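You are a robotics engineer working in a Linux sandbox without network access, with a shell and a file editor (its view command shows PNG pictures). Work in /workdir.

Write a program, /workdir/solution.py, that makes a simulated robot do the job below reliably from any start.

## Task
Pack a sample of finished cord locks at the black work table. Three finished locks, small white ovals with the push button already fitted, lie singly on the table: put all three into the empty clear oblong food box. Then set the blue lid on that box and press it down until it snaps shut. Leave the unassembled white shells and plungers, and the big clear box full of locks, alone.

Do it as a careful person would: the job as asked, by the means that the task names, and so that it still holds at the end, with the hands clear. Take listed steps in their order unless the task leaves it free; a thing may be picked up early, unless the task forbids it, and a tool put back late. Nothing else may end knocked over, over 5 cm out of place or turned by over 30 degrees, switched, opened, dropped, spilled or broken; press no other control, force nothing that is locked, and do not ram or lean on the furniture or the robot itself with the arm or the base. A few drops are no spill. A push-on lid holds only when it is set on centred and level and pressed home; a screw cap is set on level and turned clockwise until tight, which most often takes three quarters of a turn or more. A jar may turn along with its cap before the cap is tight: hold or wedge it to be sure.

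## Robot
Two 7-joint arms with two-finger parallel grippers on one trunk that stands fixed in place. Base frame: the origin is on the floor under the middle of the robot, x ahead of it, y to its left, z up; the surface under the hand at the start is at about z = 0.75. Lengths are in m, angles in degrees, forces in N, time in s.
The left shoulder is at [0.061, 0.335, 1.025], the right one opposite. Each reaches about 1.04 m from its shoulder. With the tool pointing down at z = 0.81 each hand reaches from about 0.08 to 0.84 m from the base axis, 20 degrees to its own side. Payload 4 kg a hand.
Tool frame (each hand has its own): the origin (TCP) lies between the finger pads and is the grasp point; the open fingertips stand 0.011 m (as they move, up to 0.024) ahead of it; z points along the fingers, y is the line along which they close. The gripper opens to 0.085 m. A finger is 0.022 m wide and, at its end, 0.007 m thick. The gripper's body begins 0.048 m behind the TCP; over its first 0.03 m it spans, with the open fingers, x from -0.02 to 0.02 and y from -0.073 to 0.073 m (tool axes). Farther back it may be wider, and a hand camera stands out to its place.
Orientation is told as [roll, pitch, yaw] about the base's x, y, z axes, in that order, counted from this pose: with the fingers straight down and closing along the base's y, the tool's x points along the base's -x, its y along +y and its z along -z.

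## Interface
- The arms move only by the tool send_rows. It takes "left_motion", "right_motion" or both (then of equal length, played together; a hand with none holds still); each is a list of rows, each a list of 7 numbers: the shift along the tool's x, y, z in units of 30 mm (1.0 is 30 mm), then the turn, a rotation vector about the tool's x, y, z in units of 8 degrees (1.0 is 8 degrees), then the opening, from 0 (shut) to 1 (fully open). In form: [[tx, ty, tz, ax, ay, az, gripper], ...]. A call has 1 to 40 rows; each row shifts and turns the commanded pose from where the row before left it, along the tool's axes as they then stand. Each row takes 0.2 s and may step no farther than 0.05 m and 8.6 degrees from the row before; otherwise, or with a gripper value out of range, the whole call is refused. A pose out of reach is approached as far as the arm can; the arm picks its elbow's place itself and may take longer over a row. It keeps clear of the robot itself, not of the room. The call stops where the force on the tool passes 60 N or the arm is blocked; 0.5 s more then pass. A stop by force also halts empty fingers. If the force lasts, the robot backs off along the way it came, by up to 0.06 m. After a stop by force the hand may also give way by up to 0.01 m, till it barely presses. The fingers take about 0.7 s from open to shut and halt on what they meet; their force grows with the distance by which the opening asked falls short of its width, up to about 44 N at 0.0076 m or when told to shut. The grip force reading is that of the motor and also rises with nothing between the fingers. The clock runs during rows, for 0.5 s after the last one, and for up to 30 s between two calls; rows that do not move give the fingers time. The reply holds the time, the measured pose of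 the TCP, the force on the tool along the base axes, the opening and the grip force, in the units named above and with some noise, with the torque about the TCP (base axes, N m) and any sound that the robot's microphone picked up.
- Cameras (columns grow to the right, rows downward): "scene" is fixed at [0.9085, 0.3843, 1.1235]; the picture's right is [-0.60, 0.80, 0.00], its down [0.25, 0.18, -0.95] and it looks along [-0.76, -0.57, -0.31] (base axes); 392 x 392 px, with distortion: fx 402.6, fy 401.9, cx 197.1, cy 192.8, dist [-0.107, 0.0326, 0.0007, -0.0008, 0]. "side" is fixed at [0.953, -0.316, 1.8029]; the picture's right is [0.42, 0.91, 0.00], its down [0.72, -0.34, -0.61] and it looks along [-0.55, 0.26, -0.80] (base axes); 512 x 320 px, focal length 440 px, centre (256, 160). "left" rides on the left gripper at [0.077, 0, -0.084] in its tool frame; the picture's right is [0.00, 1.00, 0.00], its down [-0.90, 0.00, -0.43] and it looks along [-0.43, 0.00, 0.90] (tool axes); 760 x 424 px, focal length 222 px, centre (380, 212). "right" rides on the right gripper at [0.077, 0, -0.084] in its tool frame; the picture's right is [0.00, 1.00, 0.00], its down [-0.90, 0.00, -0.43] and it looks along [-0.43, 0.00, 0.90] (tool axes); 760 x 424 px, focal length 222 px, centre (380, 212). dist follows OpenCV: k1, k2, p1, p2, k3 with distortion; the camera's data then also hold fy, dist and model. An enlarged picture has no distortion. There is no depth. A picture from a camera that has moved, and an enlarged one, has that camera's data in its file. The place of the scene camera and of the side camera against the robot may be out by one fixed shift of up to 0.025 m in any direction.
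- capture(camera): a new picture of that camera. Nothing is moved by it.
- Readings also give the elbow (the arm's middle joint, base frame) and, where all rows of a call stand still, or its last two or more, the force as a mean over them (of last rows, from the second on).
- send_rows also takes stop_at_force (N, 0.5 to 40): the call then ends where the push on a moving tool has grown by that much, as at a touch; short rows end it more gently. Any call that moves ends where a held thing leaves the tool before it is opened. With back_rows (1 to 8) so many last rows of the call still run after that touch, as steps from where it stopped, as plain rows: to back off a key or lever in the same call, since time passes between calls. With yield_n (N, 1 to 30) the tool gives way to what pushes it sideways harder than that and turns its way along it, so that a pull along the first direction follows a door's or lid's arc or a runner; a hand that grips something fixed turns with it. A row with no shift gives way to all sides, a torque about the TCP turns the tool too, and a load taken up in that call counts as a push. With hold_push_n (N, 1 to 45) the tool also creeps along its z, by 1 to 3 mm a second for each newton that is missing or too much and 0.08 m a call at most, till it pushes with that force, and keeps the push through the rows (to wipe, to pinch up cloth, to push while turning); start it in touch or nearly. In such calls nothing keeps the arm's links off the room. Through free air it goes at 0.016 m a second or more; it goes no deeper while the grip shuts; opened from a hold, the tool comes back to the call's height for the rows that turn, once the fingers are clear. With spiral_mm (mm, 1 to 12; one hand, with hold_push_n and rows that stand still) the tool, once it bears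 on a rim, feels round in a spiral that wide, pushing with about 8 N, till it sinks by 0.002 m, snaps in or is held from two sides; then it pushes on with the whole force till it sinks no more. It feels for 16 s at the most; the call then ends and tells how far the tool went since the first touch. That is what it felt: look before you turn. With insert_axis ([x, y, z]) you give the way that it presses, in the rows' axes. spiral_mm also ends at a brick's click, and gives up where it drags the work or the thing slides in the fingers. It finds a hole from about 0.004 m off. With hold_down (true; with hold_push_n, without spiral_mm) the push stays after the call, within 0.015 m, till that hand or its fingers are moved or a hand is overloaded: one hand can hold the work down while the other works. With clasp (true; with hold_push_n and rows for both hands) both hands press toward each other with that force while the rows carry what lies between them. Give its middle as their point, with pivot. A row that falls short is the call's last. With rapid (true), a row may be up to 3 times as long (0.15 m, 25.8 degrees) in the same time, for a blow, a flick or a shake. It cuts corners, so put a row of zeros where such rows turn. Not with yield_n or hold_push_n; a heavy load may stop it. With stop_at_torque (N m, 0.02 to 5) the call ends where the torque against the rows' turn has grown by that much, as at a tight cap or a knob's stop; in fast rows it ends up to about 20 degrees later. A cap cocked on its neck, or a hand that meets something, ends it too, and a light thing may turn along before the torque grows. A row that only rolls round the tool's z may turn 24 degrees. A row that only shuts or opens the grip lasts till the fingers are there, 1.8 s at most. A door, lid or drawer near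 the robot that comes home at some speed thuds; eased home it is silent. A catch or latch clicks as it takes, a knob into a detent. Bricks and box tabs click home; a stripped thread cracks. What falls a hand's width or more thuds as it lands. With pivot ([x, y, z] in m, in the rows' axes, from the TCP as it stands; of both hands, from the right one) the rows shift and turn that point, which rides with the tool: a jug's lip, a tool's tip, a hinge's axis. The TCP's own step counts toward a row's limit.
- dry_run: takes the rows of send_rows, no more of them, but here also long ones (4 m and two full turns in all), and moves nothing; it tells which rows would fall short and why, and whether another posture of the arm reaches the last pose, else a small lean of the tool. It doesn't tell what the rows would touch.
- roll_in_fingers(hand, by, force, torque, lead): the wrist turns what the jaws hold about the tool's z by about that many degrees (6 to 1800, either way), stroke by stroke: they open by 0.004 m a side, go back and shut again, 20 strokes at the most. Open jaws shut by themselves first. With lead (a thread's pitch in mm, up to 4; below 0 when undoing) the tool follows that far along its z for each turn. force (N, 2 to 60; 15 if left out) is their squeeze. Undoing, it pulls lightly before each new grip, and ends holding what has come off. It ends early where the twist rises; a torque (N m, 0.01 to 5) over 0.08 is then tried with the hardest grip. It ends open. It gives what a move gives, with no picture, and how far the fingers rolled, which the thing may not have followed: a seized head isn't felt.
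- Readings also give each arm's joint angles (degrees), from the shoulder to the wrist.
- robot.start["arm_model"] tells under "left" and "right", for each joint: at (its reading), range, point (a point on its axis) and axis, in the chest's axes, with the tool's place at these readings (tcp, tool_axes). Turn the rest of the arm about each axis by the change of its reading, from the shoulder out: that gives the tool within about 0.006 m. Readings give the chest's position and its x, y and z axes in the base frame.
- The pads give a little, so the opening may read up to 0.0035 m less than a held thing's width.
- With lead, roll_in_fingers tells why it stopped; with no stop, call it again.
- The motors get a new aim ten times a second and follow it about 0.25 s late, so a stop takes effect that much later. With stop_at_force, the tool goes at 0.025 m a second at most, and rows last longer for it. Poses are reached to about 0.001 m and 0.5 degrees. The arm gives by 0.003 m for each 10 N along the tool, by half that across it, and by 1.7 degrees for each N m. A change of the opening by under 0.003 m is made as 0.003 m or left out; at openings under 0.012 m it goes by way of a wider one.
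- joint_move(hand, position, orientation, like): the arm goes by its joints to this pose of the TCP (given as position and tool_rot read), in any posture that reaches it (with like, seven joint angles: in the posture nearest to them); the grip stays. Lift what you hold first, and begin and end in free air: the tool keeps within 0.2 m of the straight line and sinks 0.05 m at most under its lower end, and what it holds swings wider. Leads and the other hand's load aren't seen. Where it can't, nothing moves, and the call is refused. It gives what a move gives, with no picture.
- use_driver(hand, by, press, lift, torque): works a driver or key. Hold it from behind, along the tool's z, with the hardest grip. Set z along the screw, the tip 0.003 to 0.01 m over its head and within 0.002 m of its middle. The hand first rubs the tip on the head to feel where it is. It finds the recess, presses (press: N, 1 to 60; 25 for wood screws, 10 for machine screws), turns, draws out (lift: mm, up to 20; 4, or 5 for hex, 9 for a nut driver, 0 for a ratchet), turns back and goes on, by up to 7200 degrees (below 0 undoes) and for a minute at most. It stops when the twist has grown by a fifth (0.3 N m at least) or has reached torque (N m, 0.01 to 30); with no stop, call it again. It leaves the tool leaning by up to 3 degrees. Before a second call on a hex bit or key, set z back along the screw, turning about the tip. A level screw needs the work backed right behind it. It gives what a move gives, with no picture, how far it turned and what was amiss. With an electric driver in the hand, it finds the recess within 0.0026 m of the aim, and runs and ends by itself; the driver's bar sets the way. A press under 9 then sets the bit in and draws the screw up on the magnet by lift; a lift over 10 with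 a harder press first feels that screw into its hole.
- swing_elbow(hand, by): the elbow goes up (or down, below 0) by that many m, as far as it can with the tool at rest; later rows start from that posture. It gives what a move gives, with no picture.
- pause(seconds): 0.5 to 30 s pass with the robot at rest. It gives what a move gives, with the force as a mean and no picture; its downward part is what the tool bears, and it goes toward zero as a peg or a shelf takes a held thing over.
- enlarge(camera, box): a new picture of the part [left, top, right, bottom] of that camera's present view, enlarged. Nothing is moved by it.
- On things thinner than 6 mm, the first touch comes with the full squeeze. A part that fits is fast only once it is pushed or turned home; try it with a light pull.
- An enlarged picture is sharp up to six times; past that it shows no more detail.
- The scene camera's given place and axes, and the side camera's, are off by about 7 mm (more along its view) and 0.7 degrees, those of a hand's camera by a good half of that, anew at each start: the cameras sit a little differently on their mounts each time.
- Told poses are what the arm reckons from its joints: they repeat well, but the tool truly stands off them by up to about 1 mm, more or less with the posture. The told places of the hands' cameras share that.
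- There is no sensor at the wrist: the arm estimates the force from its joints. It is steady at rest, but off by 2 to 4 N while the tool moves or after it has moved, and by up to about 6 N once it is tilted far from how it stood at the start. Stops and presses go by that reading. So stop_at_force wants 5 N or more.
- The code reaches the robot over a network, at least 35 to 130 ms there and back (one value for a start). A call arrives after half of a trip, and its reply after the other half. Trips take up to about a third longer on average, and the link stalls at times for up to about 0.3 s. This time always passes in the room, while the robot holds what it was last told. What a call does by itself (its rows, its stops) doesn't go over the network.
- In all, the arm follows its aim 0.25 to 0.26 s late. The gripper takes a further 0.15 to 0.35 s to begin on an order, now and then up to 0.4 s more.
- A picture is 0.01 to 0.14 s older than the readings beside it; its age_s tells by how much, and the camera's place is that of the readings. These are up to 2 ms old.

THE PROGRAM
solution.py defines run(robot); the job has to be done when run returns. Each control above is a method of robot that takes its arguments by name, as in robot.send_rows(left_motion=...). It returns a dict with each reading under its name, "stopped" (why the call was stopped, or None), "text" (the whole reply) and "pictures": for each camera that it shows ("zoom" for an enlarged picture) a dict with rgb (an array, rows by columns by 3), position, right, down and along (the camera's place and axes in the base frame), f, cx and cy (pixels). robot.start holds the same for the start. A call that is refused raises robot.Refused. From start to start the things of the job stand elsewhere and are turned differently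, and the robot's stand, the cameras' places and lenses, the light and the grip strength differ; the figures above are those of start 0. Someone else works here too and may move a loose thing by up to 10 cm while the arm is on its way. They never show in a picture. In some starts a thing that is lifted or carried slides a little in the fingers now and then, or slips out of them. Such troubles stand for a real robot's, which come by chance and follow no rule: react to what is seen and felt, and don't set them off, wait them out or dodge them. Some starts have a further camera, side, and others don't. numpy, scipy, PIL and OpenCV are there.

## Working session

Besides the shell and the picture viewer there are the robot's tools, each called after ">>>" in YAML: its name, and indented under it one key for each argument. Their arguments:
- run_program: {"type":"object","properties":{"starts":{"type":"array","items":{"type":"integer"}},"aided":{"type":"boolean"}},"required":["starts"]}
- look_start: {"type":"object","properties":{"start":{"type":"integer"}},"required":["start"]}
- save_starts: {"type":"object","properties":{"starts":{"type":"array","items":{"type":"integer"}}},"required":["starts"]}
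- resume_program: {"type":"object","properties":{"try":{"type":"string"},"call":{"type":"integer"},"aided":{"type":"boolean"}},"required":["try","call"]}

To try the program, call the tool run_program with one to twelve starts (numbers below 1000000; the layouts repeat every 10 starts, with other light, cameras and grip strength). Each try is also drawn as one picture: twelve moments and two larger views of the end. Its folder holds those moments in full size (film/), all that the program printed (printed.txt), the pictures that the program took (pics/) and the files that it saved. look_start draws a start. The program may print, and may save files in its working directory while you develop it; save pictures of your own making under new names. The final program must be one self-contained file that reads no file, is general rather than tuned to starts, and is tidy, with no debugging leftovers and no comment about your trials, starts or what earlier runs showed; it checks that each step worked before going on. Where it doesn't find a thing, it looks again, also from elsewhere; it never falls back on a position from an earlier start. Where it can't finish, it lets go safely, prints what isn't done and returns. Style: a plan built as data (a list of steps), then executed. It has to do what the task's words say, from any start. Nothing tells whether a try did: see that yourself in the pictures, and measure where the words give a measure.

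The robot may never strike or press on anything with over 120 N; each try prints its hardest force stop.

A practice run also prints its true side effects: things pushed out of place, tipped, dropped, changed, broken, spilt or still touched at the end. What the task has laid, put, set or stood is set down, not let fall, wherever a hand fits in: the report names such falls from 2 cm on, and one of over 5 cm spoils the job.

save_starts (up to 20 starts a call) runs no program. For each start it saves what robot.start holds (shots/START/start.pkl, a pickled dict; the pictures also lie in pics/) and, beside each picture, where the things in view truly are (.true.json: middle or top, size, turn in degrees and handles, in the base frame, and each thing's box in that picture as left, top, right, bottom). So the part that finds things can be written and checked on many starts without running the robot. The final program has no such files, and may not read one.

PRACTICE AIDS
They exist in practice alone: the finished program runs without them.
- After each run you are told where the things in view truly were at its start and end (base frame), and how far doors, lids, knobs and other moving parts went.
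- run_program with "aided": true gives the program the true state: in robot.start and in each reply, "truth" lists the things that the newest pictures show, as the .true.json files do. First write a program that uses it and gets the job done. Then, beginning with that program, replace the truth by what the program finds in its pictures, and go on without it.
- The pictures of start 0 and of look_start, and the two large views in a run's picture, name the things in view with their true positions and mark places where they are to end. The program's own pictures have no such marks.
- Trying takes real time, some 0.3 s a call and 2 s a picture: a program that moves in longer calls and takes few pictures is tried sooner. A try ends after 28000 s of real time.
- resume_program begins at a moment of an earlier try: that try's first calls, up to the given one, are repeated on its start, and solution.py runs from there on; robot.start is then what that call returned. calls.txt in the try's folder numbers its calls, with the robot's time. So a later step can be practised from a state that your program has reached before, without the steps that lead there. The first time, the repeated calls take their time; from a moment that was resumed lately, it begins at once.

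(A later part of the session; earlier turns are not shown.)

>>> run_program:
  starts: [20,21,22,23,24,25,26,27,28,29]
  aided: true

```text
start 20: the program ran to its end; ended at 268 s after 144 calls; force stops 0; side effects: none; picture: runs/025_start20/film.png
truly, at the start (base frame, m): finished cord lock middle [0.58, 0.03, 0.754], turned 90.0 degrees; lidded box middle [0.381, -0.09, 0.78], turned -170.0 degrees; finished cord lock middle [0.44, -0.23, 0.754], turned 90.0 degrees; finished cord lock middle [0.36, -0.21, 0.754], turned 90.0 degrees; cord lock button middle [0.447, -0.23, 0.754], slid to -0.0 (shut 0.0, open 0.004); bench scale tare button middle [0.584, -0.185, 0.769], slid to -0.0 (shut 0.0, open 0.002); cord lock button middle [0.367, -0.21, 0.754], slid to -0.0 (shut 0.0, open 0.004); parts scoop middle [0.648, -0.262, 0.771], turned -180.0 degrees; lid middle [0.46, 0.121, 0.763], turned 90.0 degrees; spring stock bag middle [0.622, -0.445, 0.761]; bench scale middle [0.67, -0.13, 0.759], turned -90.0 degrees; cord lock button middle [0.587, 0.03, 0.754], slid to -0.0 (shut 0.0, open 0.004); shell stock bag middle [0.619, -0.551, 0.766]; clear cup middle [0.755, -0.465, 0.785], turned 90.0 degrees; purple cord bag middle [0.826, -0.317, 0.785]; long lilac cord middle [0.826, -0.314, 0.782]
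truly, at the end (base frame, m): finished cord lock middle [0.58, 0.03, 0.754], turned 90.0 degrees; lidded box middle [0.39, -0.096, 0.78], turned -171.0 degrees; finished cord lock middle [0.44, -0.23, 0.754], turned 90.0 degrees; finished cord lock middle [0.36, -0.21, 0.754], turned 90.0 degrees; cord lock button middle [0.367, -0.21, 0.754], slid to -0.0 (shut 0.0, open 0.004); cord lock button middle [0.447, -0.23, 0.754], slid to -0.0 (shut 0.0, open 0.004); lid middle [0.39, -0.096, 0.809], turned 9.0 degrees; spring stock bag middle [0.622, -0.445, 0.761]; shell stock bag middle [0.619, -0.551, 0.766]; bench scale tare button middle [0.584, -0.185, 0.769], slid to -0.0 (shut 0.0, open 0.002)
truly, parts that move: cord lock button slides from 0 (shut) to 4 (open) mm: -0 at the start, -0 to -0 on the way, -0 at the end; bench scale tare button slides from 0 (shut) to 2 (open) mm: -0 at the start, -0 to -0 on the way, -0 at the end
  Setback: the place is out of the arm's reach.
  DROPPED lid
While letting go: it slipped out of the fingers.
  DROPPED lid
  Setback: it slipped out of the fingers.
  DROPPED lid
  Setback: it slipped out of the fingers.
  Setback: it slipped out of the fingers.
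  Setback: it slipped out of the fingers.
Done: the locks are in the box and its lid has snapped shut.

start 21: the program ran to its end; ended at 178 s after 110 calls; force stops 0; side effects: none; picture: runs/025_start21/film.png
truly, at the start (base frame, m): finished cord lock middle [0.58, 0.08, 0.754], turned 90.0 degrees; lidded box middle [0.461, -0.016, 0.78], turned -81.0 degrees; finished cord lock middle [0.44, -0.18, 0.754], turned 90.0 degrees; finished cord lock middle [0.36, -0.16, 0.754], turned 90.0 degrees; lid middle [0.46, 0.17, 0.763], turned 90.0 degrees; cord lock button middle [0.447, -0.18, 0.754], slid to -0.0 (shut 0.0, open 0.004); bench scale tare button middle [0.584, -0.135, 0.769], slid to -0.0 (shut 0.0, open 0.002); parts scoop middle [0.648, -0.212, 0.771], turned 180.0 degrees; cord lock button middle [0.367, -0.16, 0.754], slid to -0.0 (shut 0.0, open 0.004); cord lock button middle [0.587, 0.08, 0.754], slid to -0.0 (shut 0.0, open 0.004); spring stock bag middle [0.622, -0.395, 0.761]; bench scale middle [0.67, -0.08, 0.759], turned -90.0 degrees; shell stock bag middle [0.619, -0.502, 0.766]; clear cup middle [0.755, -0.415, 0.785], turned 90.0 degrees; purple cord bag middle [0.826, -0.267, 0.785]; long lilac cord middle [0.826, -0.264, 0.782]
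truly, at the end (base frame, m): finished cord lock middle [0.58, 0.08, 0.754], turned 90.0 degrees; lidded box middle [0.466, -0.009, 0.78], turned -83.0 degrees; finished cord lock middle [0.44, -0.18, 0.754], turned 90.0 degrees; finished cord lock middle [0.36, -0.16, 0.754], turned 90.0 degrees; cord lock button middle [0.367, -0.16, 0.754], slid to -0.0 (shut 0.0, open 0.004); cord lock button middle [0.447, -0.18, 0.754], slid to -0.0 (shut 0.0, open 0.004); spring stock bag middle [0.622, -0.395, 0.761]; shell stock bag middle [0.619, -0.502, 0.766]
truly, parts that move: cord lock button slides from 0 (shut) to 4 (open) mm: -0 at the start, -0 to -0 on the way, -0 at the end; bench scale tare button slides from 0 (shut) to 2 (open) mm: -0 at the start, -0 to -0 on the way, -0 at the end; work lamp switch slides from 0 (shut) to 2 (open) mm: -0 at the start, -0 to -0 on the way, -0 at the end
  DROPPED lid
  Setback: it slipped out of the fingers.
  DROPPED lid
  Setback: it slipped out of the fingers.
  DROPPED lid
  Setback: it slipped out of the fingers.
Done: the locks are in the box and its lid has snapped shut.

start 22: the program ran to its end; ended at 122 s after 71 calls; force stops 0; side effects: none; picture: runs/025_start22/film.png
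truly, at the start (base frame, m): finished cord lock middle [0.63, 0.13, 0.754], turned 90.0 degrees; lidded box middle [0.498, -0.001, 0.78], turned -92.0 degrees; finished cord lock middle [0.49, -0.13, 0.754], turned 90.0 degrees; finished cord lock middle [0.41, -0.11, 0.754], turned 90.0 degrees; lid middle [0.51, 0.221, 0.763], turned 90.0 degrees; cord lock button middle [0.637, 0.13, 0.754], slid to -0.0 (shut 0.0, open 0.004); cord lock button middle [0.417, -0.11, 0.754], slid to -0.0 (shut 0.0, open 0.004); cord lock button middle [0.497, -0.13, 0.754], slid to -0.0 (shut 0.0, open 0.004); bench scale tare button middle [0.634, -0.085, 0.769], slid to -0.0 (shut 0.0, open 0.002); parts scoop middle [0.698, -0.162, 0.771], turned -180.0 degrees; work lamp middle [0.88, 0.111, 0.978], turned 0.0 degrees; spring stock bag middle [0.672, -0.345, 0.761]
truly, at the end (base frame, m): finished cord lock middle [0.63, 0.13, 0.754], turned 90.0 degrees; lidded box middle [0.499, -0.002, 0.78], turned -92.0 degrees; finished cord lock middle [0.49, -0.13, 0.754], turned 90.0 degrees; finished cord lock middle [0.41, -0.11, 0.754], turned 90.0 degrees; cord lock button middle [0.417, -0.11, 0.754], slid to -0.0 (shut 0.0, open 0.004); shell stock bag middle [0.669, -0.451, 0.766]; cord lock button middle [0.497, -0.13, 0.754], slid to -0.0 (shut 0.0, open 0.004)
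truly, parts that move: cord lock button slides from 0 (shut) to 4 (open) mm: -0 at the start, -0 to -0 on the way, -0 at the end; bench scale tare button slides from 0 (shut) to 2 (open) mm: -0 at the start, -0 to -0 on the way, -0 at the end; work lamp switch slides from 0 (shut) to 2 (open) mm: -0 at the start, -0 to -0 on the way, -0 at the end
  DROPPED lid
  Setback: it slipped out of the fingers.
  DROPPED lid
  Setback: it slipped out of the fingers.
Done: the locks are in the box and its lid has snapped shut.

start 23: the program ran to its end; ended at 196 s after 114 calls; force stops 0; side effects: none; picture: runs/025_start23/film.png
truly, at the start (base frame, m): finished cord lock middle [0.63, 0.08, 0.754], turned 90.0 degrees; lidded box middle [0.541, -0.047, 0.78], turned -95.0 degrees; finished cord lock middle [0.49, -0.18, 0.754], turned 90.0 degrees; finished cord lock middle [0.41, -0.16, 0.754], turned 90.0 degrees; lid middle [0.51, 0.17, 0.763], turned 90.0 degrees; cord lock button middle [0.417, -0.16, 0.754], slid to -0.0 (shut 0.0, open 0.004); cord lock button middle [0.497, -0.18, 0.754], slid to -0.0 (shut 0.0, open 0.004); cord lock button middle [0.637, 0.08, 0.754], slid to -0.0 (shut 0.0, open 0.004); bench scale tare button middle [0.634, -0.135, 0.769], slid to -0.0 (shut 0.0, open 0.002)
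truly, at the end (base frame, m): finished cord lock middle [0.63, 0.08, 0.754], turned 90.0 degrees; lidded box middle [0.549, -0.051, 0.78], turned -96.0 degrees; finished cord lock middle [0.49, -0.18, 0.754], turned 90.0 degrees; finished cord lock middle [0.41, -0.16, 0.754], turned 90.0 degrees; cord lock button middle [0.417, -0.16, 0.754], slid to -0.0 (shut 0.0, open 0.004); cord lock button middle [0.497, -0.18, 0.754], slid to -0.0 (shut 0.0, open 0.004); spring stock bag middle [0.672, -0.395, 0.761]
truly, parts that move: cord lock button slides from 0 (shut) to 4 (open) mm: -0 at the start, -0 to -0 on the way, -0 at the end; bench scale tare button slides from 0 (shut) to 2 (open) mm: -0 at the start, -0 to -0 on the way, -0 at the end; work lamp switch slides from 0 (shut) to 2 (open) mm: -0 at the start, -0 to -0 on the way, -0 at the end
  DROPPED lid
  Setback: it slipped out of the fingers.
  Setback: the fingers missed the lid's ridge.
  DROPPED lid
  Setback: it slipped out of the fingers.
  DROPPED lid
  Setback: it slipped out of the fingers.
Done: the locks are in the box and its lid has snapped shut.

start 24: the program ran to its end; ended at 188 s after 110 calls; force stops 0; side effects: lidded box was pushed out of place; picture: runs/025_start24/film.png
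truly, at the start (base frame, m): finished cord lock middle [0.58, 0.08, 0.754], turned 90.0 degrees; lidded box middle [0.423, -0.042, 0.78], turned 165.0 degrees; finished cord lock middle [0.44, -0.18, 0.754], turned 90.0 degrees; finished cord lock middle [0.36, -0.16, 0.754], turned 90.0 degrees; lid middle [0.46, 0.171, 0.763], turned 90.0 degrees; cord lock button middle [0.587, 0.08, 0.754], slid to -0.0 (shut 0.0, open 0.004); cord lock button middle [0.447, -0.18, 0.754], slid to -0.0 (shut 0.0, open 0.004); cord lock button middle [0.367, -0.16, 0.754], slid to -0.0 (shut 0.0, open 0.004); bench scale tare button middle [0.584, -0.135, 0.769], slid to -0.0 (shut 0.0, open 0.002); parts scoop middle [0.648, -0.212, 0.771], turned -180.0 degrees; bench scale middle [0.67, -0.08, 0.759], turned -90.0 degrees; work lamp middle [0.83, 0.061, 0.978], turned 0.0 degrees
truly, at the end (base frame, m): finished cord lock middle [0.58, 0.08, 0.754], turned 90.0 degrees; lidded box middle [0.457, 0.039, 0.78], turned 174.0 degrees; finished cord lock middle [0.44, -0.18, 0.754], turned 90.0 degrees; finished cord lock middle [0.36, -0.16, 0.754], turned 90.0 degrees; cord lock button middle [0.367, -0.16, 0.754], slid to -0.0 (shut 0.0, open 0.004); cord lock button middle [0.447, -0.18, 0.754], slid to -0.0 (shut 0.0, open 0.004); spring stock bag middle [0.622, -0.395, 0.761]; shell stock bag middle [0.619, -0.501, 0.766]
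truly, parts that move: cord lock button slides from 0 (shut) to 4 (open) mm: -0 at the start, -0 to -0 on the way, -0 at the end; bench scale tare button slides from 0 (shut) to 2 (open) mm: -0 at the start, -0 to -0 on the way, -0 at the end; work lamp switch slides from 0 (shut) to 2 (open) mm: -0 at the start, -0 to -0 on the way, -0 at the end
  DROPPED lid
  Setback: it slipped out of the fingers.
  DROPPED lid
  Setback: it slipped out of the fingers.
  DROPPED lid
  Setback: it slipped out of the fingers.
Done: the locks are in the box and its lid has snapped shut.

start 25: the program ran to its end; ended at 184 s after 107 calls; force stops 0; side effects: none; picture: runs/025_start25/film.png
truly, at the start (base frame, m): finished cord lock middle [0.63, 0.08, 0.754], turned 90.0 degrees; lidded box middle [0.485, -0.029, 0.78], turned 170.0 degrees; finished cord lock middle [0.49, -0.18, 0.754], turned 90.0 degrees; finished cord lock middle [0.41, -0.16, 0.754], turned 90.0 degrees; cord lock button middle [0.497, -0.18, 0.754], slid to -0.0 (shut 0.0, open 0.004); cord lock button middle [0.417, -0.16, 0.754], slid to -0.0 (shut 0.0, open 0.004); bench scale tare button middle [0.634, -0.135, 0.769], slid to -0.0 (shut 0.0, open 0.002); parts scoop middle [0.698, -0.212, 0.771], turned -180.0 degrees; lid middle [0.51, 0.171, 0.763], turned 90.0 degrees; bench scale middle [0.72, -0.08, 0.759], turned -90.0 degrees; spring stock bag middle [0.672, -0.395, 0.761]; cord lock button middle [0.637, 0.08, 0.754], slid to -0.0 (shut 0.0, open 0.004); shell stock bag middle [0.669, -0.501, 0.766]; clear cup middle [0.805, -0.415, 0.785], turned 90.0 degrees; purple cord bag middle [0.876, -0.267, 0.785]
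truly, at the end (base frame, m): finished cord lock middle [0.63, 0.08, 0.754], turned 90.0 degrees; lidded box middle [0.478, -0.036, 0.78], turned 167.0 degrees; finished cord lock middle [0.49, -0.18, 0.754], turned 90.0 degrees; finished cord lock middle [0.41, -0.16, 0.754], turned 90.0 degrees; cord lock button middle [0.417, -0.16, 0.754], slid to -0.0 (shut 0.0, open 0.004); cord lock button middle [0.497, -0.18, 0.754], slid to -0.0 (shut 0.0, open 0.004); spring stock bag middle [0.672, -0.395, 0.761]
truly, parts that move: cord lock button slides from 0 (shut) to 4 (open) mm: -0 at the start, -0 to -0 on the way, -0 at the end; bench scale tare button slides from 0 (shut) to 2 (open) mm: -0 at the start, -0 to -0 on the way, -0 at the end
  DROPPED lid
  Setback: it slipped out of the fingers.
  DROPPED lid
  Setback: it slipped out of the fingers.
  DROPPED lid
  Setback: it slipped out of the fingers.
Done: the locks are in the box and its lid has snapped shut.

start 26: the program ran to its end; ended at 194 s after 113 calls; force stops 0; side effects: none; picture: runs/025_start26/film.png
truly, at the start (base frame, m): finished cord lock middle [0.63, 0.08, 0.754], turned 90.0 degrees; lidded box middle [0.446, -0.041, 0.78], turned -46.0 degrees; finished cord lock middle [0.49, -0.18, 0.754], turned 90.0 degrees; finished cord lock middle [0.41, -0.16, 0.754], turned 90.0 degrees; lid middle [0.51, 0.17, 0.763], turned 90.0 degrees; cord lock button middle [0.497, -0.18, 0.754], slid to -0.0 (shut 0.0, open 0.004); cord lock button middle [0.417, -0.16, 0.754], slid to -0.0 (shut 0.0, open 0.004); cord lock button middle [0.637, 0.08, 0.754], slid to -0.0 (shut 0.0, open 0.004); bench scale tare button middle [0.634, -0.135, 0.769], slid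 to -0.0 (shut 0.0, open 0.002); parts scoop middle [0.698, -0.212, 0.771], turned 180.0 degrees; spring stock bag middle [0.672, -0.395, 0.761]; bench scale middle [0.72, -0.08, 0.759], turned -90.0 degrees; work lamp middle [0.88, 0.061, 0.978], turned 0.0 degrees; shell stock bag middle [0.669, -0.502, 0.766]
truly, at the end (base frame, m): finished cord lock middle [0.63, 0.08, 0.754], turned 90.0 degrees; lidded box middle [0.436, -0.045, 0.78], turned -44.0 degrees; finished cord lock middle [0.49, -0.18, 0.754], turned 90.0 degrees; finished cord lock middle [0.41, -0.16, 0.754], turned 90.0 degrees; cord lock button middle [0.417, -0.16, 0.754], slid to -0.0 (shut 0.0, open 0.004); cord lock button middle [0.497, -0.18, 0.754], slid to -0.0 (shut 0.0, open 0.004); spring stock bag middle [0.672, -0.395, 0.761]
truly, parts that move: cord lock button slides from 0 (shut) to 4 (open) mm: -0 at the start, -0 to -0 on the way, -0 at the end; bench scale tare button slides from 0 (shut) to 2 (open) mm: -0 at the start, -0 to -0 on the way, -0 at the end; work lamp switch slides from 0 (shut) to 2 (open) mm: -0 at the start, -0 to -0 on the way, -0 at the end
  DROPPED lid
  Setback: it slipped out of the fingers.
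  DROPPED lid
  Setback: it slipped out of the fingers.
  DROPPED lid
  Setback: it slipped out of the fingers.
Done: the locks are in the box and its lid has snapped shut.

start 27: the program ran to its end; ended at 225 s after 135 calls; force stops 0; side effects: none; picture: runs/025_start27/film.png
truly, at the start (base frame, m): finished cord lock middle [0.58, 0.08, 0.754], turned 90.0 degrees; lidded box middle [0.395, -0.053, 0.78], turned -170.0 degrees; finished cord lock middle [0.44, -0.18, 0.754], turned 90.0 degrees; finished cord lock middle [0.36, -0.16, 0.754], turned 90.0 degrees; lid middle [0.46, 0.171, 0.763], turned 90.0 degrees; cord lock button middle [0.587, 0.08, 0.754], slid to -0.0 (shut 0.0, open 0.004); cord lock button middle [0.447, -0.18, 0.754], slid to -0.0 (shut 0.0, open 0.004); cord lock button middle [0.367, -0.16, 0.754], slid to -0.0 (shut 0.0, open 0.004); bench scale tare button middle [0.584, -0.135, 0.769], slid to -0.0 (shut 0.0, open 0.002); work lamp middle [0.83, 0.061, 0.978], turned 0.0 degrees; parts scoop middle [0.648, -0.212, 0.771], turned -180.0 degrees; bench scale middle [0.67, -0.08, 0.759], turned -90.0 degrees
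truly, at the end (base frame, m): finished cord lock middle [0.58, 0.08, 0.754], turned 90.0 degrees; lidded box middle [0.402, -0.043, 0.78], turned -171.0 degrees; finished cord lock middle [0.44, -0.18, 0.754], turned 90.0 degrees; finished cord lock middle [0.36, -0.16, 0.754], turned 90.0 degrees; cord lock button middle [0.367, -0.16, 0.754], slid to -0.0 (shut 0.0, open 0.004); cord lock button middle [0.447, -0.18, 0.754], slid to -0.0 (shut 0.0, open 0.004); spring stock bag middle [0.622, -0.395, 0.761]; shell stock bag middle [0.619, -0.501, 0.766]
truly, parts that move: cord lock button slides from 0 (shut) to 4 (open) mm: -0 at the start, -0 to -0 on the way, -0 at the end; bench scale tare button slides from 0 (shut) to 2 (open) mm: -0 at the start, -0 to -0 on the way, -0 at the end; work lamp switch slides from 0 (shut) to 2 (open) mm: -0 at the start, -0 to -0 on the way, -0 at the end
  DROPPED lid
  Setback: it slipped out of the fingers.
  DROPPED lid
  Setback: it slipped out of the fingers.
  DROPPED lid
  Setback: it slipped out of the fingers.
  Setback: the fingers missed the lid's ridge.
Done: the locks are in the box and its lid has snapped shut.

start 28: the program ran to its end; ended at 211 s after 129 calls; force stops 0; side effects: none; picture: runs/025_start28/film.png
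truly, at the start (base frame, m): finished cord lock middle [0.63, 0.08, 0.754], turned 90.0 degrees; lidded box middle [0.508, -0.061, 0.78], turned 166.0 degrees; finished cord lock middle [0.49, -0.18, 0.754], turned 90.0 degrees; finished cord lock middle [0.41, -0.16, 0.754], turned 90.0 degrees; lid middle [0.51, 0.17, 0.763], turned 90.0 degrees; cord lock button middle [0.497, -0.18, 0.754], slid to -0.0 (shut 0.0, open 0.004); cord lock button middle [0.417, -0.16, 0.754], slid to -0.0 (shut 0.0, open 0.004); cord lock button middle [0.637, 0.08, 0.754], slid to -0.0 (shut 0.0, open 0.004); bench scale tare button middle [0.634, -0.135, 0.769], slid to -0.0 (shut 0.0, open 0.002); parts scoop middle [0.698, -0.212, 0.771], turned 180.0 degrees; spring stock bag middle [0.672, -0.395, 0.761]; bench scale middle [0.72, -0.08, 0.759], turned -90.0 degrees; work lamp middle [0.88, 0.061, 0.978], turned 0.0 degrees; shell stock bag middle [0.669, -0.502, 0.766]
truly, at the end (base frame, m): finished cord lock middle [0.63, 0.08, 0.754], turned 90.0 degrees; lidded box middle [0.508, -0.071, 0.78], turned 167.0 degrees; finished cord lock middle [0.49, -0.18, 0.754], turned 90.0 degrees; finished cord lock middle [0.41, -0.16, 0.754], turned 90.0 degrees; cord lock button middle [0.417, -0.16, 0.754], slid to -0.0 (shut 0.0, open 0.004); cord lock button middle [0.497, -0.18, 0.754], slid to -0.0 (shut 0.0, open 0.004); spring stock bag middle [0.672, -0.395, 0.761]
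truly, parts that move: cord lock button slides from 0 (shut) to 4 (open) mm: -0 at the start, -0 to -0 on the way, -0 at the end; bench scale tare button slides from 0 (shut) to 2 (open) mm: -0 at the start, -0 to -0 on the way, -0 at the end; work lamp switch slides from 0 (shut) to 2 (open) mm: -0 at the start, -0 to -0 on the way, -0 at the end
  Setback: it slipped out of the fingers.
  DROPPED lid
  Setback: it slipped out of the fingers.
  DROPPED lid
  Setback: it slipped out of the fingers.
  DROPPED lid
  Setback: it slipped out of the fingers.
  Setback: the fingers missed the lid's ridge.
Done: the locks are in the box and its lid has snapped shut.

start 29: the program ran to its end; ended at 180 s after 110 calls; force stops 0; side effects: none; picture: runs/025_start29/film.png
truly, at the start (base frame, m): finished cord lock middle [0.58, 0.13, 0.754], turned 90.0 degrees; lidded box middle [0.334, 0.009, 0.78], turned 25.0 degrees; finished cord lock middle [0.44, -0.13, 0.754], turned 90.0 degrees; finished cord lock middle [0.36, -0.11, 0.754], turned 90.0 degrees; cord lock button middle [0.447, -0.13, 0.754], slid to -0.0 (shut 0.0, open 0.004); cord lock button middle [0.367, -0.11, 0.754], slid to -0.0 (shut 0.0, open 0.004); lid middle [0.46, 0.221, 0.763], turned 90.0 degrees; bench scale tare button middle [0.584, -0.085, 0.769], slid to -0.0 (shut 0.0, open 0.002); parts scoop middle [0.648, -0.162, 0.771], turned -180.0 degrees; cord lock button middle [0.587, 0.13, 0.754], slid to -0.0 (shut 0.0, open 0.004); spring stock bag middle [0.622, -0.345, 0.761]; bench scale middle [0.67, -0.03, 0.759], turned -90.0 degrees
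truly, at the end (base frame, m): finished cord lock middle [0.58, 0.13, 0.754], turned 90.0 degrees; lidded box middle [0.343, 0.005, 0.78], turned 25.0 degrees; finished cord lock middle [0.44, -0.13, 0.754], turned 90.0 degrees; finished cord lock middle [0.36, -0.11, 0.754], turned 90.0 degrees; shell stock bag middle [0.619, -0.451, 0.766]; spring stock bag middle [0.622, -0.345, 0.761]; scorched reject shell middle [0.565, -0.62, 0.754], turned 125.0 degrees; cord lock button middle [0.367, -0.11, 0.754], slid to -0.0 (shut 0.0, open 0.004); cord lock button middle [0.447, -0.13, 0.754], slid to -0.0 (shut 0.0, open 0.004); plastic tub middle [0.655, -0.55, 0.793], turned 90.0 degrees
truly, parts that move: cord lock button slides from 0 (shut) to 4 (open) mm: -0 at the start, -0 to -0 on the way, -0 at the end; bench scale tare button slides from 0 (shut) to 2 (open) mm: -0 at the start, -0 to -0 on the way, -0 at the end; work lamp switch slides from 0 (shut) to 2 (open) mm: -0 at the start, -0 to -0 on the way, -0 at the end
  DROPPED lid
  Setback: it slipped out of the fingers.
  DROPPED lid
  Setback: it slipped out of the fingers.
  DROPPED lid
  Setback: it slipped out of the fingers.
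Done: the locks are in the box and its lid has snapped shut.
```

```bash
cd /workdir; cat dev/sol.py | sed -n 1,520p
```

```text
"""Pack three finished cord locks into the food box, set the lid on and press it shut.

Everything is found with the hand cameras. Each hand first works out how its camera really
sits, from several views of the box's rim. Lengths are in m and angles in degrees, except
where a name or a comment says mm.
"""
from functools import partial
from itertools import product
from typing import Callable, NamedTuple

import cv2
import numpy as np
from scipy.optimize import least_squares
from scipy.spatial.transform import Rotation

MM = 0.001
UP = np.array([0.0, 0.0, 1.0])
DOWN = np.diag([-1.0, 1.0, -1.0])   # tool axes with the fingers down, at yaw 0

# The robot
ROUGH_TABLE = 0.75
SHOULDER = np.array([0.061, 0.335])
REACH = 0.72                        # level distance from the shoulder, fingers down
FULL_OPENING = 0.085
FINGERTIP = 0.0246                  # ahead of the TCP, fingers nearly shut
TOUCH = 6.0                         # N
GRIPPER = np.array([[i * x, j * y, z] for i in (1, -1) for j in (1, -1)     # its outermost points
                    for x, y, z in ((0.011, 0.02, 0.024), (0.015, 0.045, -0.015), (0.015, 0.059, -0.033))])

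# The things. The box's frame lies in the middle of its rim. The lid's lies in the middle of
# its skirt's lower edge, with x toward the tab that hangs lowest. A lock's x is its button's way.
LOCKS = 3
BOX_HEIGHT = 0.061
BOX_DEPTH = 0.057
LOCK_MIDDLE = 0.004                 # over what it lies on
LID_SEAT = 0.0085                   # how far the skirt of a seated lid reaches below the rim
LID_RECESS = 0.0134                 # height of the floor of the lid's top
LID_RIDGE = 0.0428                  # from the lid's middle to the ridge along its long side
HOVER = 0.028                       # how high over the rim the lid is carried
SLOTS = [(-0.019, -0.0145), (0.019, 0.0145), (0.019, -0.0145), (-0.019, 0.0145)]

# Camera places (x, y, yaw) from which the left hand searches; mirrored for the right one.
LOOKOUTS = [(0.35, 0.12, 20), (0.52, 0.10, 110), (0.36, 0.36, 50), (0.30, 0.02, 120),
            (0.50, 0.30, 190)]

# The hand's (yaw, height, roll) for the views of the box that calibrate its camera, and spares.
SURVEY = [(190, 0.25, 0), (100, 0.2, 22), (100, 0.2, -22), (20, 0.25, 0), (55, 0.22, -20),
          (145, 0.22, 20)]

# The lid fits with half a millimetre to spare, so it is hooked on and drags the light box
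# into line: first by its far side, then by its tab end. Each stage gives its rows, then the
# leading corner's overhang along and across and its depth (mm), then the lid's roll and pitch.
HOOK = [(0, 5, 5, -8, 8, 3.5), (5, 5, 5, 7, 8, 3.5), (6, 5, -3, 7, 8, 3.5),
        (4, 5, -4, 5.5, 4, 2.9), (8, 5, -6, 5.5, 0, 2.9), (1, 5, -5.6, 6, 0, 3.5),
        (7, -4.5, -5.6, 6, 0, 3.5), (8, -6.5, -5.6, 4.5, 0, 0), (1, -6.5, -5.6, 5.5, 0, 0)]


class Setback(Exception):
    """Something did not go as expected; the step may be tried again."""


def expect(condition, otherwise):
    if not condition:
        raise Setback(otherwise)


# ---------------------------------------------------------------- geometry

def turn(x=0.0, y=0.0, z=0.0):
    return Rotation.from_rotvec([x, y, z], degrees=True).as_matrix()


def turn_vector(axes):
    return Rotation.from_matrix(axes).as_rotvec(degrees=True)


def wrap(angle, period=360.0):
    return (angle + period / 2) % period - period / 2


def yaw_of(axes):
    return np.degrees(np.arctan2(axes[1, 0] - axes[0, 1], axes[0, 0] + axes[1, 1]))


def apart(a, b):
    """Distance as seen from above."""
    return np.linalg.norm(np.subtract(a[:2], b[:2]))


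def crossing(eyes, marks):
    """The point nearest to the lines from the eyes through the marks."""
    ways = [(mark - eye) / np.linalg.norm(mark - eye) for eye, mark in zip(eyes, marks)]
    across = [np.eye(3) - np.outer(way, way) for way in ways]
    return np.linalg.lstsq(sum(across), sum(a @ eye for a, eye in zip(across, eyes)))[0]


class Pose(NamedTuple):
    place: np.ndarray
    axes: np.ndarray = np.eye(3)

    @property
    def yaw(self):
        return yaw_of(self.axes)

    @property
    def tilt(self):
        return np.degrees(np.arccos(min(1.0, abs(self.axes[2, 2]))))

    def carry(self, points):
        return np.asarray(points) @ self.axes.T + self.place

    def local(self, points):
        return (np.asarray(points) - self.place) @ self.axes

    def __matmul__(self, other):
        return Pose(self.carry(other.place), self.axes @ other.axes)

    def inverse(self):
        return Pose(-self.place @ self.axes, self.axes.T)

    def moved(self, x=0.0, y=0.0, z=0.0):
        """Shifted along its own axes."""
        return Pose(self.carry([x, y, z]), self.axes)

    def turned(self, x=0.0, y=0.0, z=0.0):
        """Turned about its own axes."""
        return Pose(self.place, self.axes @ turn(x, y, z))

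    def nudged(self, by):
        """Shifted by three numbers in mm and turned by three more."""
        return self.moved(*(MM * by[:3])).turned(*by[3:])

    def at_height(self, z):
        return Pose(np.array([*self.place[:2], z]), self.axes)

    def facing(self, yaw):
        """Itself or its half turn, whichever points nearer to that yaw."""
        return self if abs(wrap(self.yaw - yaw)) <= 90 else self.turned(z=180)

    def near(self, other, distance, angle):
        return (np.linalg.norm(self.place - other.place) < distance
                and np.linalg.norm(turn_vector(self.axes.T @ other.axes)) < angle)


ORIGIN = Pose(np.zeros(3))


def pointing_down(place, yaw):
    return Pose(np.array(place, float), turn(z=yaw) @ DOWN)


# ---------------------------------------------------------------- pictures

def camera_of(picture):
    axes = np.array([picture[key] for key in ("right", "down", "along")]).T
    return Pose(np.array(picture["position"]), Rotation.from_matrix(axes).as_matrix())


def sample(image, pixels):
    return cv2.remap(image, pixels.astype(np.float32), None, cv2.INTER_LINEAR,
                     borderMode=cv2.BORDER_REPLICATE)


def brightness(rgb):
    return np.log(rgb.mean(-1) + 15)


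def blueness(rgb):
    return (rgb[..., 2] - 0.6 * rgb[..., 0]) / 100


def is_blue(rgb):
    red, green, blue = np.moveaxis(rgb, -1, 0)
    return (blue > 1.35 * red + 12) & (blue > 1.15 * green) & (green > 1.08 * red)


class View:
    """A hand camera's picture; mount is the camera's true pose against the told one."""

    def __init__(self, picture, mount, finger_gap):
        self.rgb = picture["rgb"].astype(np.float32)
        self.told = camera_of(picture)
        self.camera = self.told @ mount
        self.f = picture["f"]
        self.centre = np.array([picture["cx"], picture["cy"]]) - 0.5
        self.size = np.array(self.rgb.shape[1::-1])
        self.finger_gap = finger_gap

    def pixels(self, points, camera=None):
        local = (camera or self.camera).local(points)
        return self.f * local[..., :2] / np.maximum(local[..., 2:], MM) + self.centre

    def shows(self, pixels):
        """Which pixels lie in the picture and clear of the hand's own fingers."""
        u, v = np.moveaxis((pixels - self.centre) / self.f, -1, 0)
        clear = v < 0.06 + 0.6 * np.abs(np.abs(u) - (self.finger_gap / 2 + 0.004) / 0.12)
        return clear & np.all((pixels > 1) & (pixels < self.size - 2), axis=-1)


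class Chart:
    """Part of a view, redrawn from straight above and true to scale at one height."""

    def __init__(self, view, middle, half, cell):
        self.cell = cell
        xs, ys = np.meshgrid(*(np.arange(-h, h, cell) for h in np.broadcast_to(half, 2)))
        self.points = np.dstack([xs, ys, 0 * xs]) + middle
        pixels = view.pixels(self.points)
        height = view.camera.place[2] - middle[2]
        shrink = view.f * cell / height
        self.rgb = sample(cv2.GaussianBlur(view.rgb, (0, 0), max(0.1, 0.4 * shrink)), pixels)
        steep = np.linalg.norm(self.points - view.camera.place, axis=-1) < 2 * height
        self.shown = view.shows(pixels) & steep


def peaks(score, least, spacing, most):
    """The highest cells of a score map that lie apart, as (score, row, column)."""
    score, found = score.copy(), []
    while len(found) < most:
        _, best, _, (column, row) = cv2.minMaxLoc(score)
        if best < least:
            break
        found.append((best, row, column))
        cv2.circle(score, (column, row), int(spacing), -1.0, -1)
    return found


# ---------------------------------------------------------------- fitting outlines

class Oblong:
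    """A body with rounded corners, as rings of (length, width, corner radius, height) in mm.

    shade turns a picture into values that fall by more than `faint` across the body's edge;
    cover tells by its colour where something else hides the body.
    """

    def __init__(self, rings, shade, faint, plain_ends, cover=None):
        self.shade, self.faint, self.cover = shade, faint, cover
        self.length, self.width, self.radius = MM * np.array(rings[0][:3])
        spots = [(t, s, 90 * s) for s in (1, -1) for t in np.linspace(-0.95, 0.95, 30)]
        spots += [(np.sign(180 - (a + 90) % 360), np.sign(180 - a), a) for a in np.arange(4.5, 360, 9)]
        if plain_ends:
            spots += [(s, t, 90 - 90 * s) for s in (1, -1) for t in np.linspace(-0.9, 0.9, 16)]
        x, y, angle = np.array(spots).T
        self.normals = np.c_[np.cos(np.radians(angle)), np.sin(np.radians(angle)), 0 * x]
        self.rings = MM * np.array([
            np.c_[x * (length / 2 - r), y * (width / 2 - r), z + 0 * x] + r * self.normals
            for length, width, r, z in rings])

    def silhouette(self, eye):
        rays = self.rings - eye
        spread = np.sum(rays * self.normals, axis=-1) / np.abs(rays[..., 2])
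        return self.rings[spread.argmax(0), np.arange(len(self.normals))]

    def outward(self, pose, points):
        """The level way to the points from the oblong that joins the corners' centres."""
        local = pose.local(points) * [1, 1, 0]
        core = [self.length / 2 - self.radius, self.width / 2 - self.radius, 0]
        return (local - np.clip(local, np.negative(core), core)) @ pose.axes.T

    def gap(self, pose, points):
        """How far points lie outside the body, as seen from above."""
        return np.linalg.norm(self.outward(pose, points), axis=-1) - self.radius


BOX = Oblong([(162, 90, 26, -1.3), (143, 71, 17, -58)], brightness, 0.03,
             plain_ends=True, cover=is_blue)
LID = Oblong([(170, 98, 30, 0.5), (170, 98, 30, 14), (167, 95, 28.5, 16.3)], blueness, 0.1,
             plain_ends=False)


class Edges(NamedTuple):
    """Where points of an outline were seen: their pixels times gauge should come to level (mm)."""
    view: View
    points: np.ndarray
    gauge: np.ndarray
    level: np.ndarray
    sought: int

    def misses(self, pose, camera=None):
        pixels = self.view.pixels(pose.carry(self.points), camera)
        return np.sum(self.gauge * pixels, axis=1) - self.level

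    def agreement(self, pose, camera=None):
        return np.sum(np.abs(self.misses(pose, camera)) < 0.8) / max(self.sought, 45)


def trace(shape, view, pose, reach):
    """Find the outermost edge within reach (mm) of each point of the expected outline."""
    points = shape.silhouette(pose.local(view.camera.place))
    here, outside, beside = (view.pixels(pose.carry(points + MM * step))
                             for step in (0, shape.normals, np.cross(UP, shape.normals)))
    tangent = beside - here
    normal = tangent[:, ::-1] * [1, -1] / (np.linalg.norm(tangent, axis=1, keepdims=True) + 1e-9)
    normal *= np.sign(np.sum(normal * (outside - here), axis=1, keepdims=True))
    scale = view.f * MM / np.maximum(view.camera.local(pose.carry(points))[:, 2:], 0.05)

    step = max(reach / 24, 0.12)
    step_pixels = step * np.median(scale)
    offsets = np.arange(-32, 33) * step
    lines = here[:, None] + offsets[:, None] * (normal * scale)[:, None]
    image = cv2.GaussianBlur(shape.shade(view.rgb), (0, 0), 0.7 * max(1, step_pixels))
    profile = np.mean([sample(image, lines + t * tangent[:, None])
                       for t in np.linspace(-1.2, 1.2, 5)], axis=0)
    span = int(np.clip(round(1 / step_pixels), 1, 6))
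    fall = np.roll(profile, span, 1) - np.roll(profile, -span, 1)
    edge = (fall > np.roll(fall, 1, 1)) & (fall >= np.roll(fall, -1, 1))
    edge &= (np.abs(offsets) <= reach) & view.shows(lines)
    edge &= fall > np.clip(0.4 * np.max(fall * edge, axis=1, keepdims=True),
                           shape.faint, 3 * shape.faint)

    sought = view.shows(here)
    if shape.cover:
        sought &= ~shape.cover(sample(view.rgb, here[None])[0])
    rows = np.flatnonzero(edge.any(1) & sought)
    at = len(offsets) - 1 - edge[rows, ::-1].argmax(1)
    before, top, after = (fall[rows, at + d] for d in (-1, 0, 1))
    offset = offsets[at] + step * 0.5 * (before - after) / (before - 2 * top + after)
    gauge = (normal / scale)[rows]
    return Edges(view, points[rows], gauge, np.sum(gauge * here[rows], axis=1) + offset, sought.sum())


def settle(misses, slack, start, tolerance):
    """Robust least squares; slack tells how far each unknown is expected to stray from zero."""
    slack = np.asarray(slack, float)

    def cost(values):
        miss = misses(values) / tolerance
        return np.r_[0.3 * np.sign(miss) * np.sqrt(np.log1p(miss ** 2)), values / slack]

    return least_squares(cost, start, x_scale=slack, max_nfev=25, ftol=1e-4).x


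def fit(shape, views, guess, slack, reaches, pivot=ORIGIN):
    """The pose near guess that suits the views best, and the share of its outline that agrees."""
    def pose(change):
        return (guess @ pivot).nudged(change) @ pivot.inverse()

    best = np.zeros(6)
    for reach in reaches:
        traces = [trace(shape, view, pose(best), reach) for view in views]
        best = settle(lambda change: np.concatenate([t.misses(pose(change)) for t in traces]),
                      slack, best, max(reach / 5, 0.3))
    return pose(best), min(t.agreement(pose(best)) for t in traces)


def fit_mount(traces, box):
    """The camera's mount and the box's pose that explain several views of the box at once."""
    def misses(change):
        pose, mount = box.nudged(change[:6]), ORIGIN.nudged(change[6:])
        return np.concatenate([t.misses(pose, t.view.told @ mount) for t in traces])

    change = np.zeros(12)
    for tolerance in (5, 1, 0.3):
        change = settle(misses, (30, 30, 15, 1e-3, 1e-3, 10, 5, 5, 7, 0.6, 0.6, 0.6), change, tolerance)
    pose, mount = box.nudged(change[:6]), ORIGIN.nudged(change[6:])
    return mount, pose, min(t.agreement(pose, t.view.told @ mount) for t in traces)


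# ---------------------------------------------------------------- spotting things

def guess_boxes(view, middle, half):
    """Poses within `half` of middle at which something like the box's rim shows."""
    chart = Chart(view, middle, np.add(half, 0.1), 2 * MM)
    shade = cv2.GaussianBlur(brightness(chart.rgb), (0, 0), 0.7)
    slope = np.dstack([cv2.Scharr(shade, -1, 1, 0), cv2.Scharr(shade, -1, 0, 1)]) / 32
    slope /= np.linalg.norm(slope, axis=-1, keepdims=True) + 0.025
    slope[cv2.dilate((is_blue(chart.rgb) | ~chart.shown).astype(np.uint8), np.ones((5, 5))) > 0] = 0
    yaws, scores = np.arange(0, 180, 3), []
    for yaw in yaws:
        rim, normals = ((a @ turn(z=yaw).T)[:, :2] for a in (BOX.rings[0], BOX.normals))
        columns, rows = np.rint(rim / chart.cell + 47).astype(int).T
        kernel = np.zeros((95, 95, 2), np.float32)
        np.add.at(kernel, (rows, columns), -normals / len(rim))
        scores.append(sum(cv2.filter2D(slope[..., i], -1, kernel[..., i], borderType=cv2.BORDER_CONSTANT)
                          for i in (0, 1)))
    scores = np.array(scores)
    return [Pose(chart.points[row, column], turn(z=yaws[scores[:, row, column].argmax()]))
            for _, row, column in peaks(scores.max(0), 0.25, 25, 3)]


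def spot_box(view, middle, half, height_slack):
    """The box's pose, or None; its rim may seem some height_slack (mm) higher or lower."""
    best, most = None, 0.6
    for lift in (0, 1.2, -1.2):
        for guess in guess_boxes(view, middle + lift * height_slack * MM * UP, half):
            pose, agreement = fit_box(view, guess, height_slack)
            if agreement > 0.9:
                return pose
            if agreement > most:
                best, most = pose, agreement
    return best


def fit_box(view, guess, height_slack):
    return fit(BOX, [view], guess, (15, 15, height_slack, 1e-3, 1e-3, 8), (6, 4, 2, 1.5))


def spot_lid(view, middle, half):
    """A rough, level pose of the largest blue thing, if it is large enough to be the lid."""
    chart = Chart(view, middle, half, 2 * MM)
    blue = (is_blue(chart.rgb) & chart.shown).astype(np.uint8)
    count, labels = cv2.connectedComponents(cv2.morphologyEx(blue, cv2.MORPH_OPEN, np.ones((3, 3))))
    points = max((chart.points[labels == label] for label in range(1, count)), key=len, default=[])
    if len(points) * chart.cell ** 2 < 0.3 * LID.length * LID.width:
        return None
    centre, size, yaw = cv2.minAreaRect(points[:, :2].astype(np.float32))
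    return Pose(np.array([*centre, middle[2]]), turn(z=yaw + 90 * (size[1] > size[0])))


def lock_pattern(yaw, cell, button=True):
    """How a lock looks from above: an oval shell with two holes and a slot, and its button."""
    size = 2 * int(0.02 / cell) + 1
    xs, ys = np.meshgrid(*2 * [(np.arange(4 * size) - (4 * size - 1) / 2) * cell / 4 / MM])
    x, y, _ = np.moveaxis(np.dstack([xs, ys, 0 * xs]) @ turn(z=yaw), -1, 0)
    body = np.abs(x / 8.8) ** 2.4 + np.abs(y / 12.3) ** 2.4 < 1
    body |= button & (x > 0) & (x < 13.6) & (np.abs(y) < 8.2)
    holes = (np.hypot(x - 0.5, np.abs(y) - 5) < 2.2) | ((np.abs(y) < 0.7) & (np.abs(x - 0.8) < 3))
    pattern = (body * (1 - 0.4 * holes)).astype(np.float32)
    return cv2.resize(pattern, (size, size), interpolation=cv2.INTER_AREA)


def spot_locks(view, middle, half, cell, least, contrast):
    """Poses of white things that look more like a finished lock than a bare shell, best first."""
    chart = Chart(view, middle, np.add(half, 0.02), cell)
    white = chart.rgb.min(-1)
    yaws = np.arange(0, 360, 10 if cell > MM else 4)
    patterns = [lock_pattern(yaw, cell) for yaw in yaws]
    scores = np.array([cv2.matchTemplate(white, p, cv2.TM_CCOEFF_NORMED) for p in patterns])
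    bare = np.max([cv2.matchTemplate(white, lock_pattern(yaw, cell, False), cv2.TM_CCOEFF_NORMED)
                   for yaw in range(0, 180, 10)], axis=0)
    bare = cv2.dilate(bare, np.ones((int(0.008 / cell),) * 2))
    size = len(patterns[0])
    inner = np.s_[size // 2:-(size // 2), size // 2:-(size // 2)]
    shown = cv2.erode(chart.shown.astype(np.uint8), np.ones((size // 2,) * 2))[inner]
    locks = []
    for score, row, column in peaks(scores.max(0) * shown, least, 0.016 / cell, 12):
        best = scores[:, row, column].argmax()
        patch = chart.rgb[row:row + size, column:column + size]
        body = np.median(patch[patterns[best] > 0.9], axis=0)
        ground = np.median(patch[patterns[best] < 0.1], axis=0)
        if score > bare[row, column] and body.min() > max(0.7 * body.max(), contrast * ground.min()):
            locks.append(Pose(chart.points[inner][row, column], turn(z=yaws[best])))
    return locks


# ---------------------------------------------------------------- a hand

class Hand:
    def __init__(self, robot, name, side):
        self.robot, self.name, self.side = robot, name, side
        self.reading = robot.start
        self.yaw = yaw_of(self.pose.axes @ DOWN)    # counted on through whole turns
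        self.opening = FULL_OPENING
        self.mount = ORIGIN
        self.calibrated = False
        self.held_width = None                      # least width while it holds something
        self.sounds = []
        self.plain = View(robot.start["pictures"][name], ORIGIN, FULL_OPENING)
        self.eye = self.pose.inverse() @ self.plain.told

    @property
    def pose(self):
        angles = self.reading[self.name + "_tool_rot"]
        return Pose(np.array(self.reading[self.name + "_position"]),
                    Rotation.from_euler("xyz", angles, degrees=True).as_matrix() @ DOWN)

    @property
    def width(self):
        return self.reading[self.name + "_gripper_width"]

    def stretch(self, place):
        return apart(place, SHOULDER * [1, self.side])

    def easy_yaw(self, yaw, middle=80):
        """Of yaw and its opposite, the one that leaves the wrist more room."""
        return self.side * middle + wrap(yaw - self.side * middle, 180)

    def unwound(self, axes):
        """The yaw of these tool axes that the wrist reaches with the least turning."""
        yaw = self.yaw + wrap(yaw_of(axes @ DOWN) - self.yaw)
        return yaw + 360 * self.side * (int(self.side * yaw < -45) - int(self.side * yaw > 325))

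    def line(self, start, goal, step, about=np.zeros(3)):
        """Poses, one a row, that take the tool point `about` straight from start to goal."""
        yaws = np.array([self.yaw + wrap(yaw_of(start.axes @ DOWN) - self.yaw), self.unwound(goal.axes)])
        ends = np.array([[*pose.carry(about), *turn_vector(pose.axes @ DOWN @ turn(z=-yaw)), yaw]
                         for pose, yaw in zip((start, goal), yaws)])
        change = ends[1] - ends[0]
        rows = int(max(np.linalg.norm(change[:3]) / step, np.linalg.norm(change[3:]) / 7.5)) + 1
        return [Pose(v[:3], turn(*v[3:6]) @ turn(z=v[6]) @ DOWN).moved(*-about)
                for v in np.linspace(*ends, rows + 1)[1:]]

    def follow(self, poses, rest=2, **options):
        """Run through the poses and rest; False if the call was stopped."""
        poses = [self.pose, *poses]
        steps = [a.inverse() @ b for a, b in zip(poses, poses[1:])] + [ORIGIN] * rest
        rows = [[*(s.place / 0.03), *(turn_vector(s.axes) / 8), self.opening / FULL_OPENING] for s in steps]
        yaws = self.yaw + np.cumsum([wrap(yaw_of(b.axes @ a.axes.T)) for a, b in zip(poses[:1] + poses, poses)])
        for first in range(0, len(rows), 40):
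            motion = {self.name + "_motion": np.array(rows[first:first + 40]).tolist()}
            self.reading = self.robot.send_rows(**motion, **options)
            self.sounds += [line for line in self.reading["text"].splitlines() if line.startswith("heard")]
            if self.reading["stopped"]:
                break
        now = self.pose
        nearest = np.argmin([np.linalg.norm(p.place - now.place) + 0.1 * np.linalg.norm(p.axes - now.axes)
                             for p in poses])
        self.yaw = yaws[nearest] + wrap(yaw_of(now.axes @ DOWN) - yaws[nearest])
        if self.held_width and self.width < self.held_width:
            self.held_width = None
            raise Setback("it slipped out of the fingers")
        return not self.reading["stopped"]

    def move(self, goal, step=0.04, about=np.zeros(3)):
        """Go through free air; False if the goal is out of reach."""
        expect(self.follow(self.line(self.pose, goal, step, about)), "the arm was stopped on its way")
        return self.pose.near(goal, 0.004, 2)

    def reach(self, goal, **options):
        expect(self.move(goal, **options), "the place is out of the arm's reach")
```

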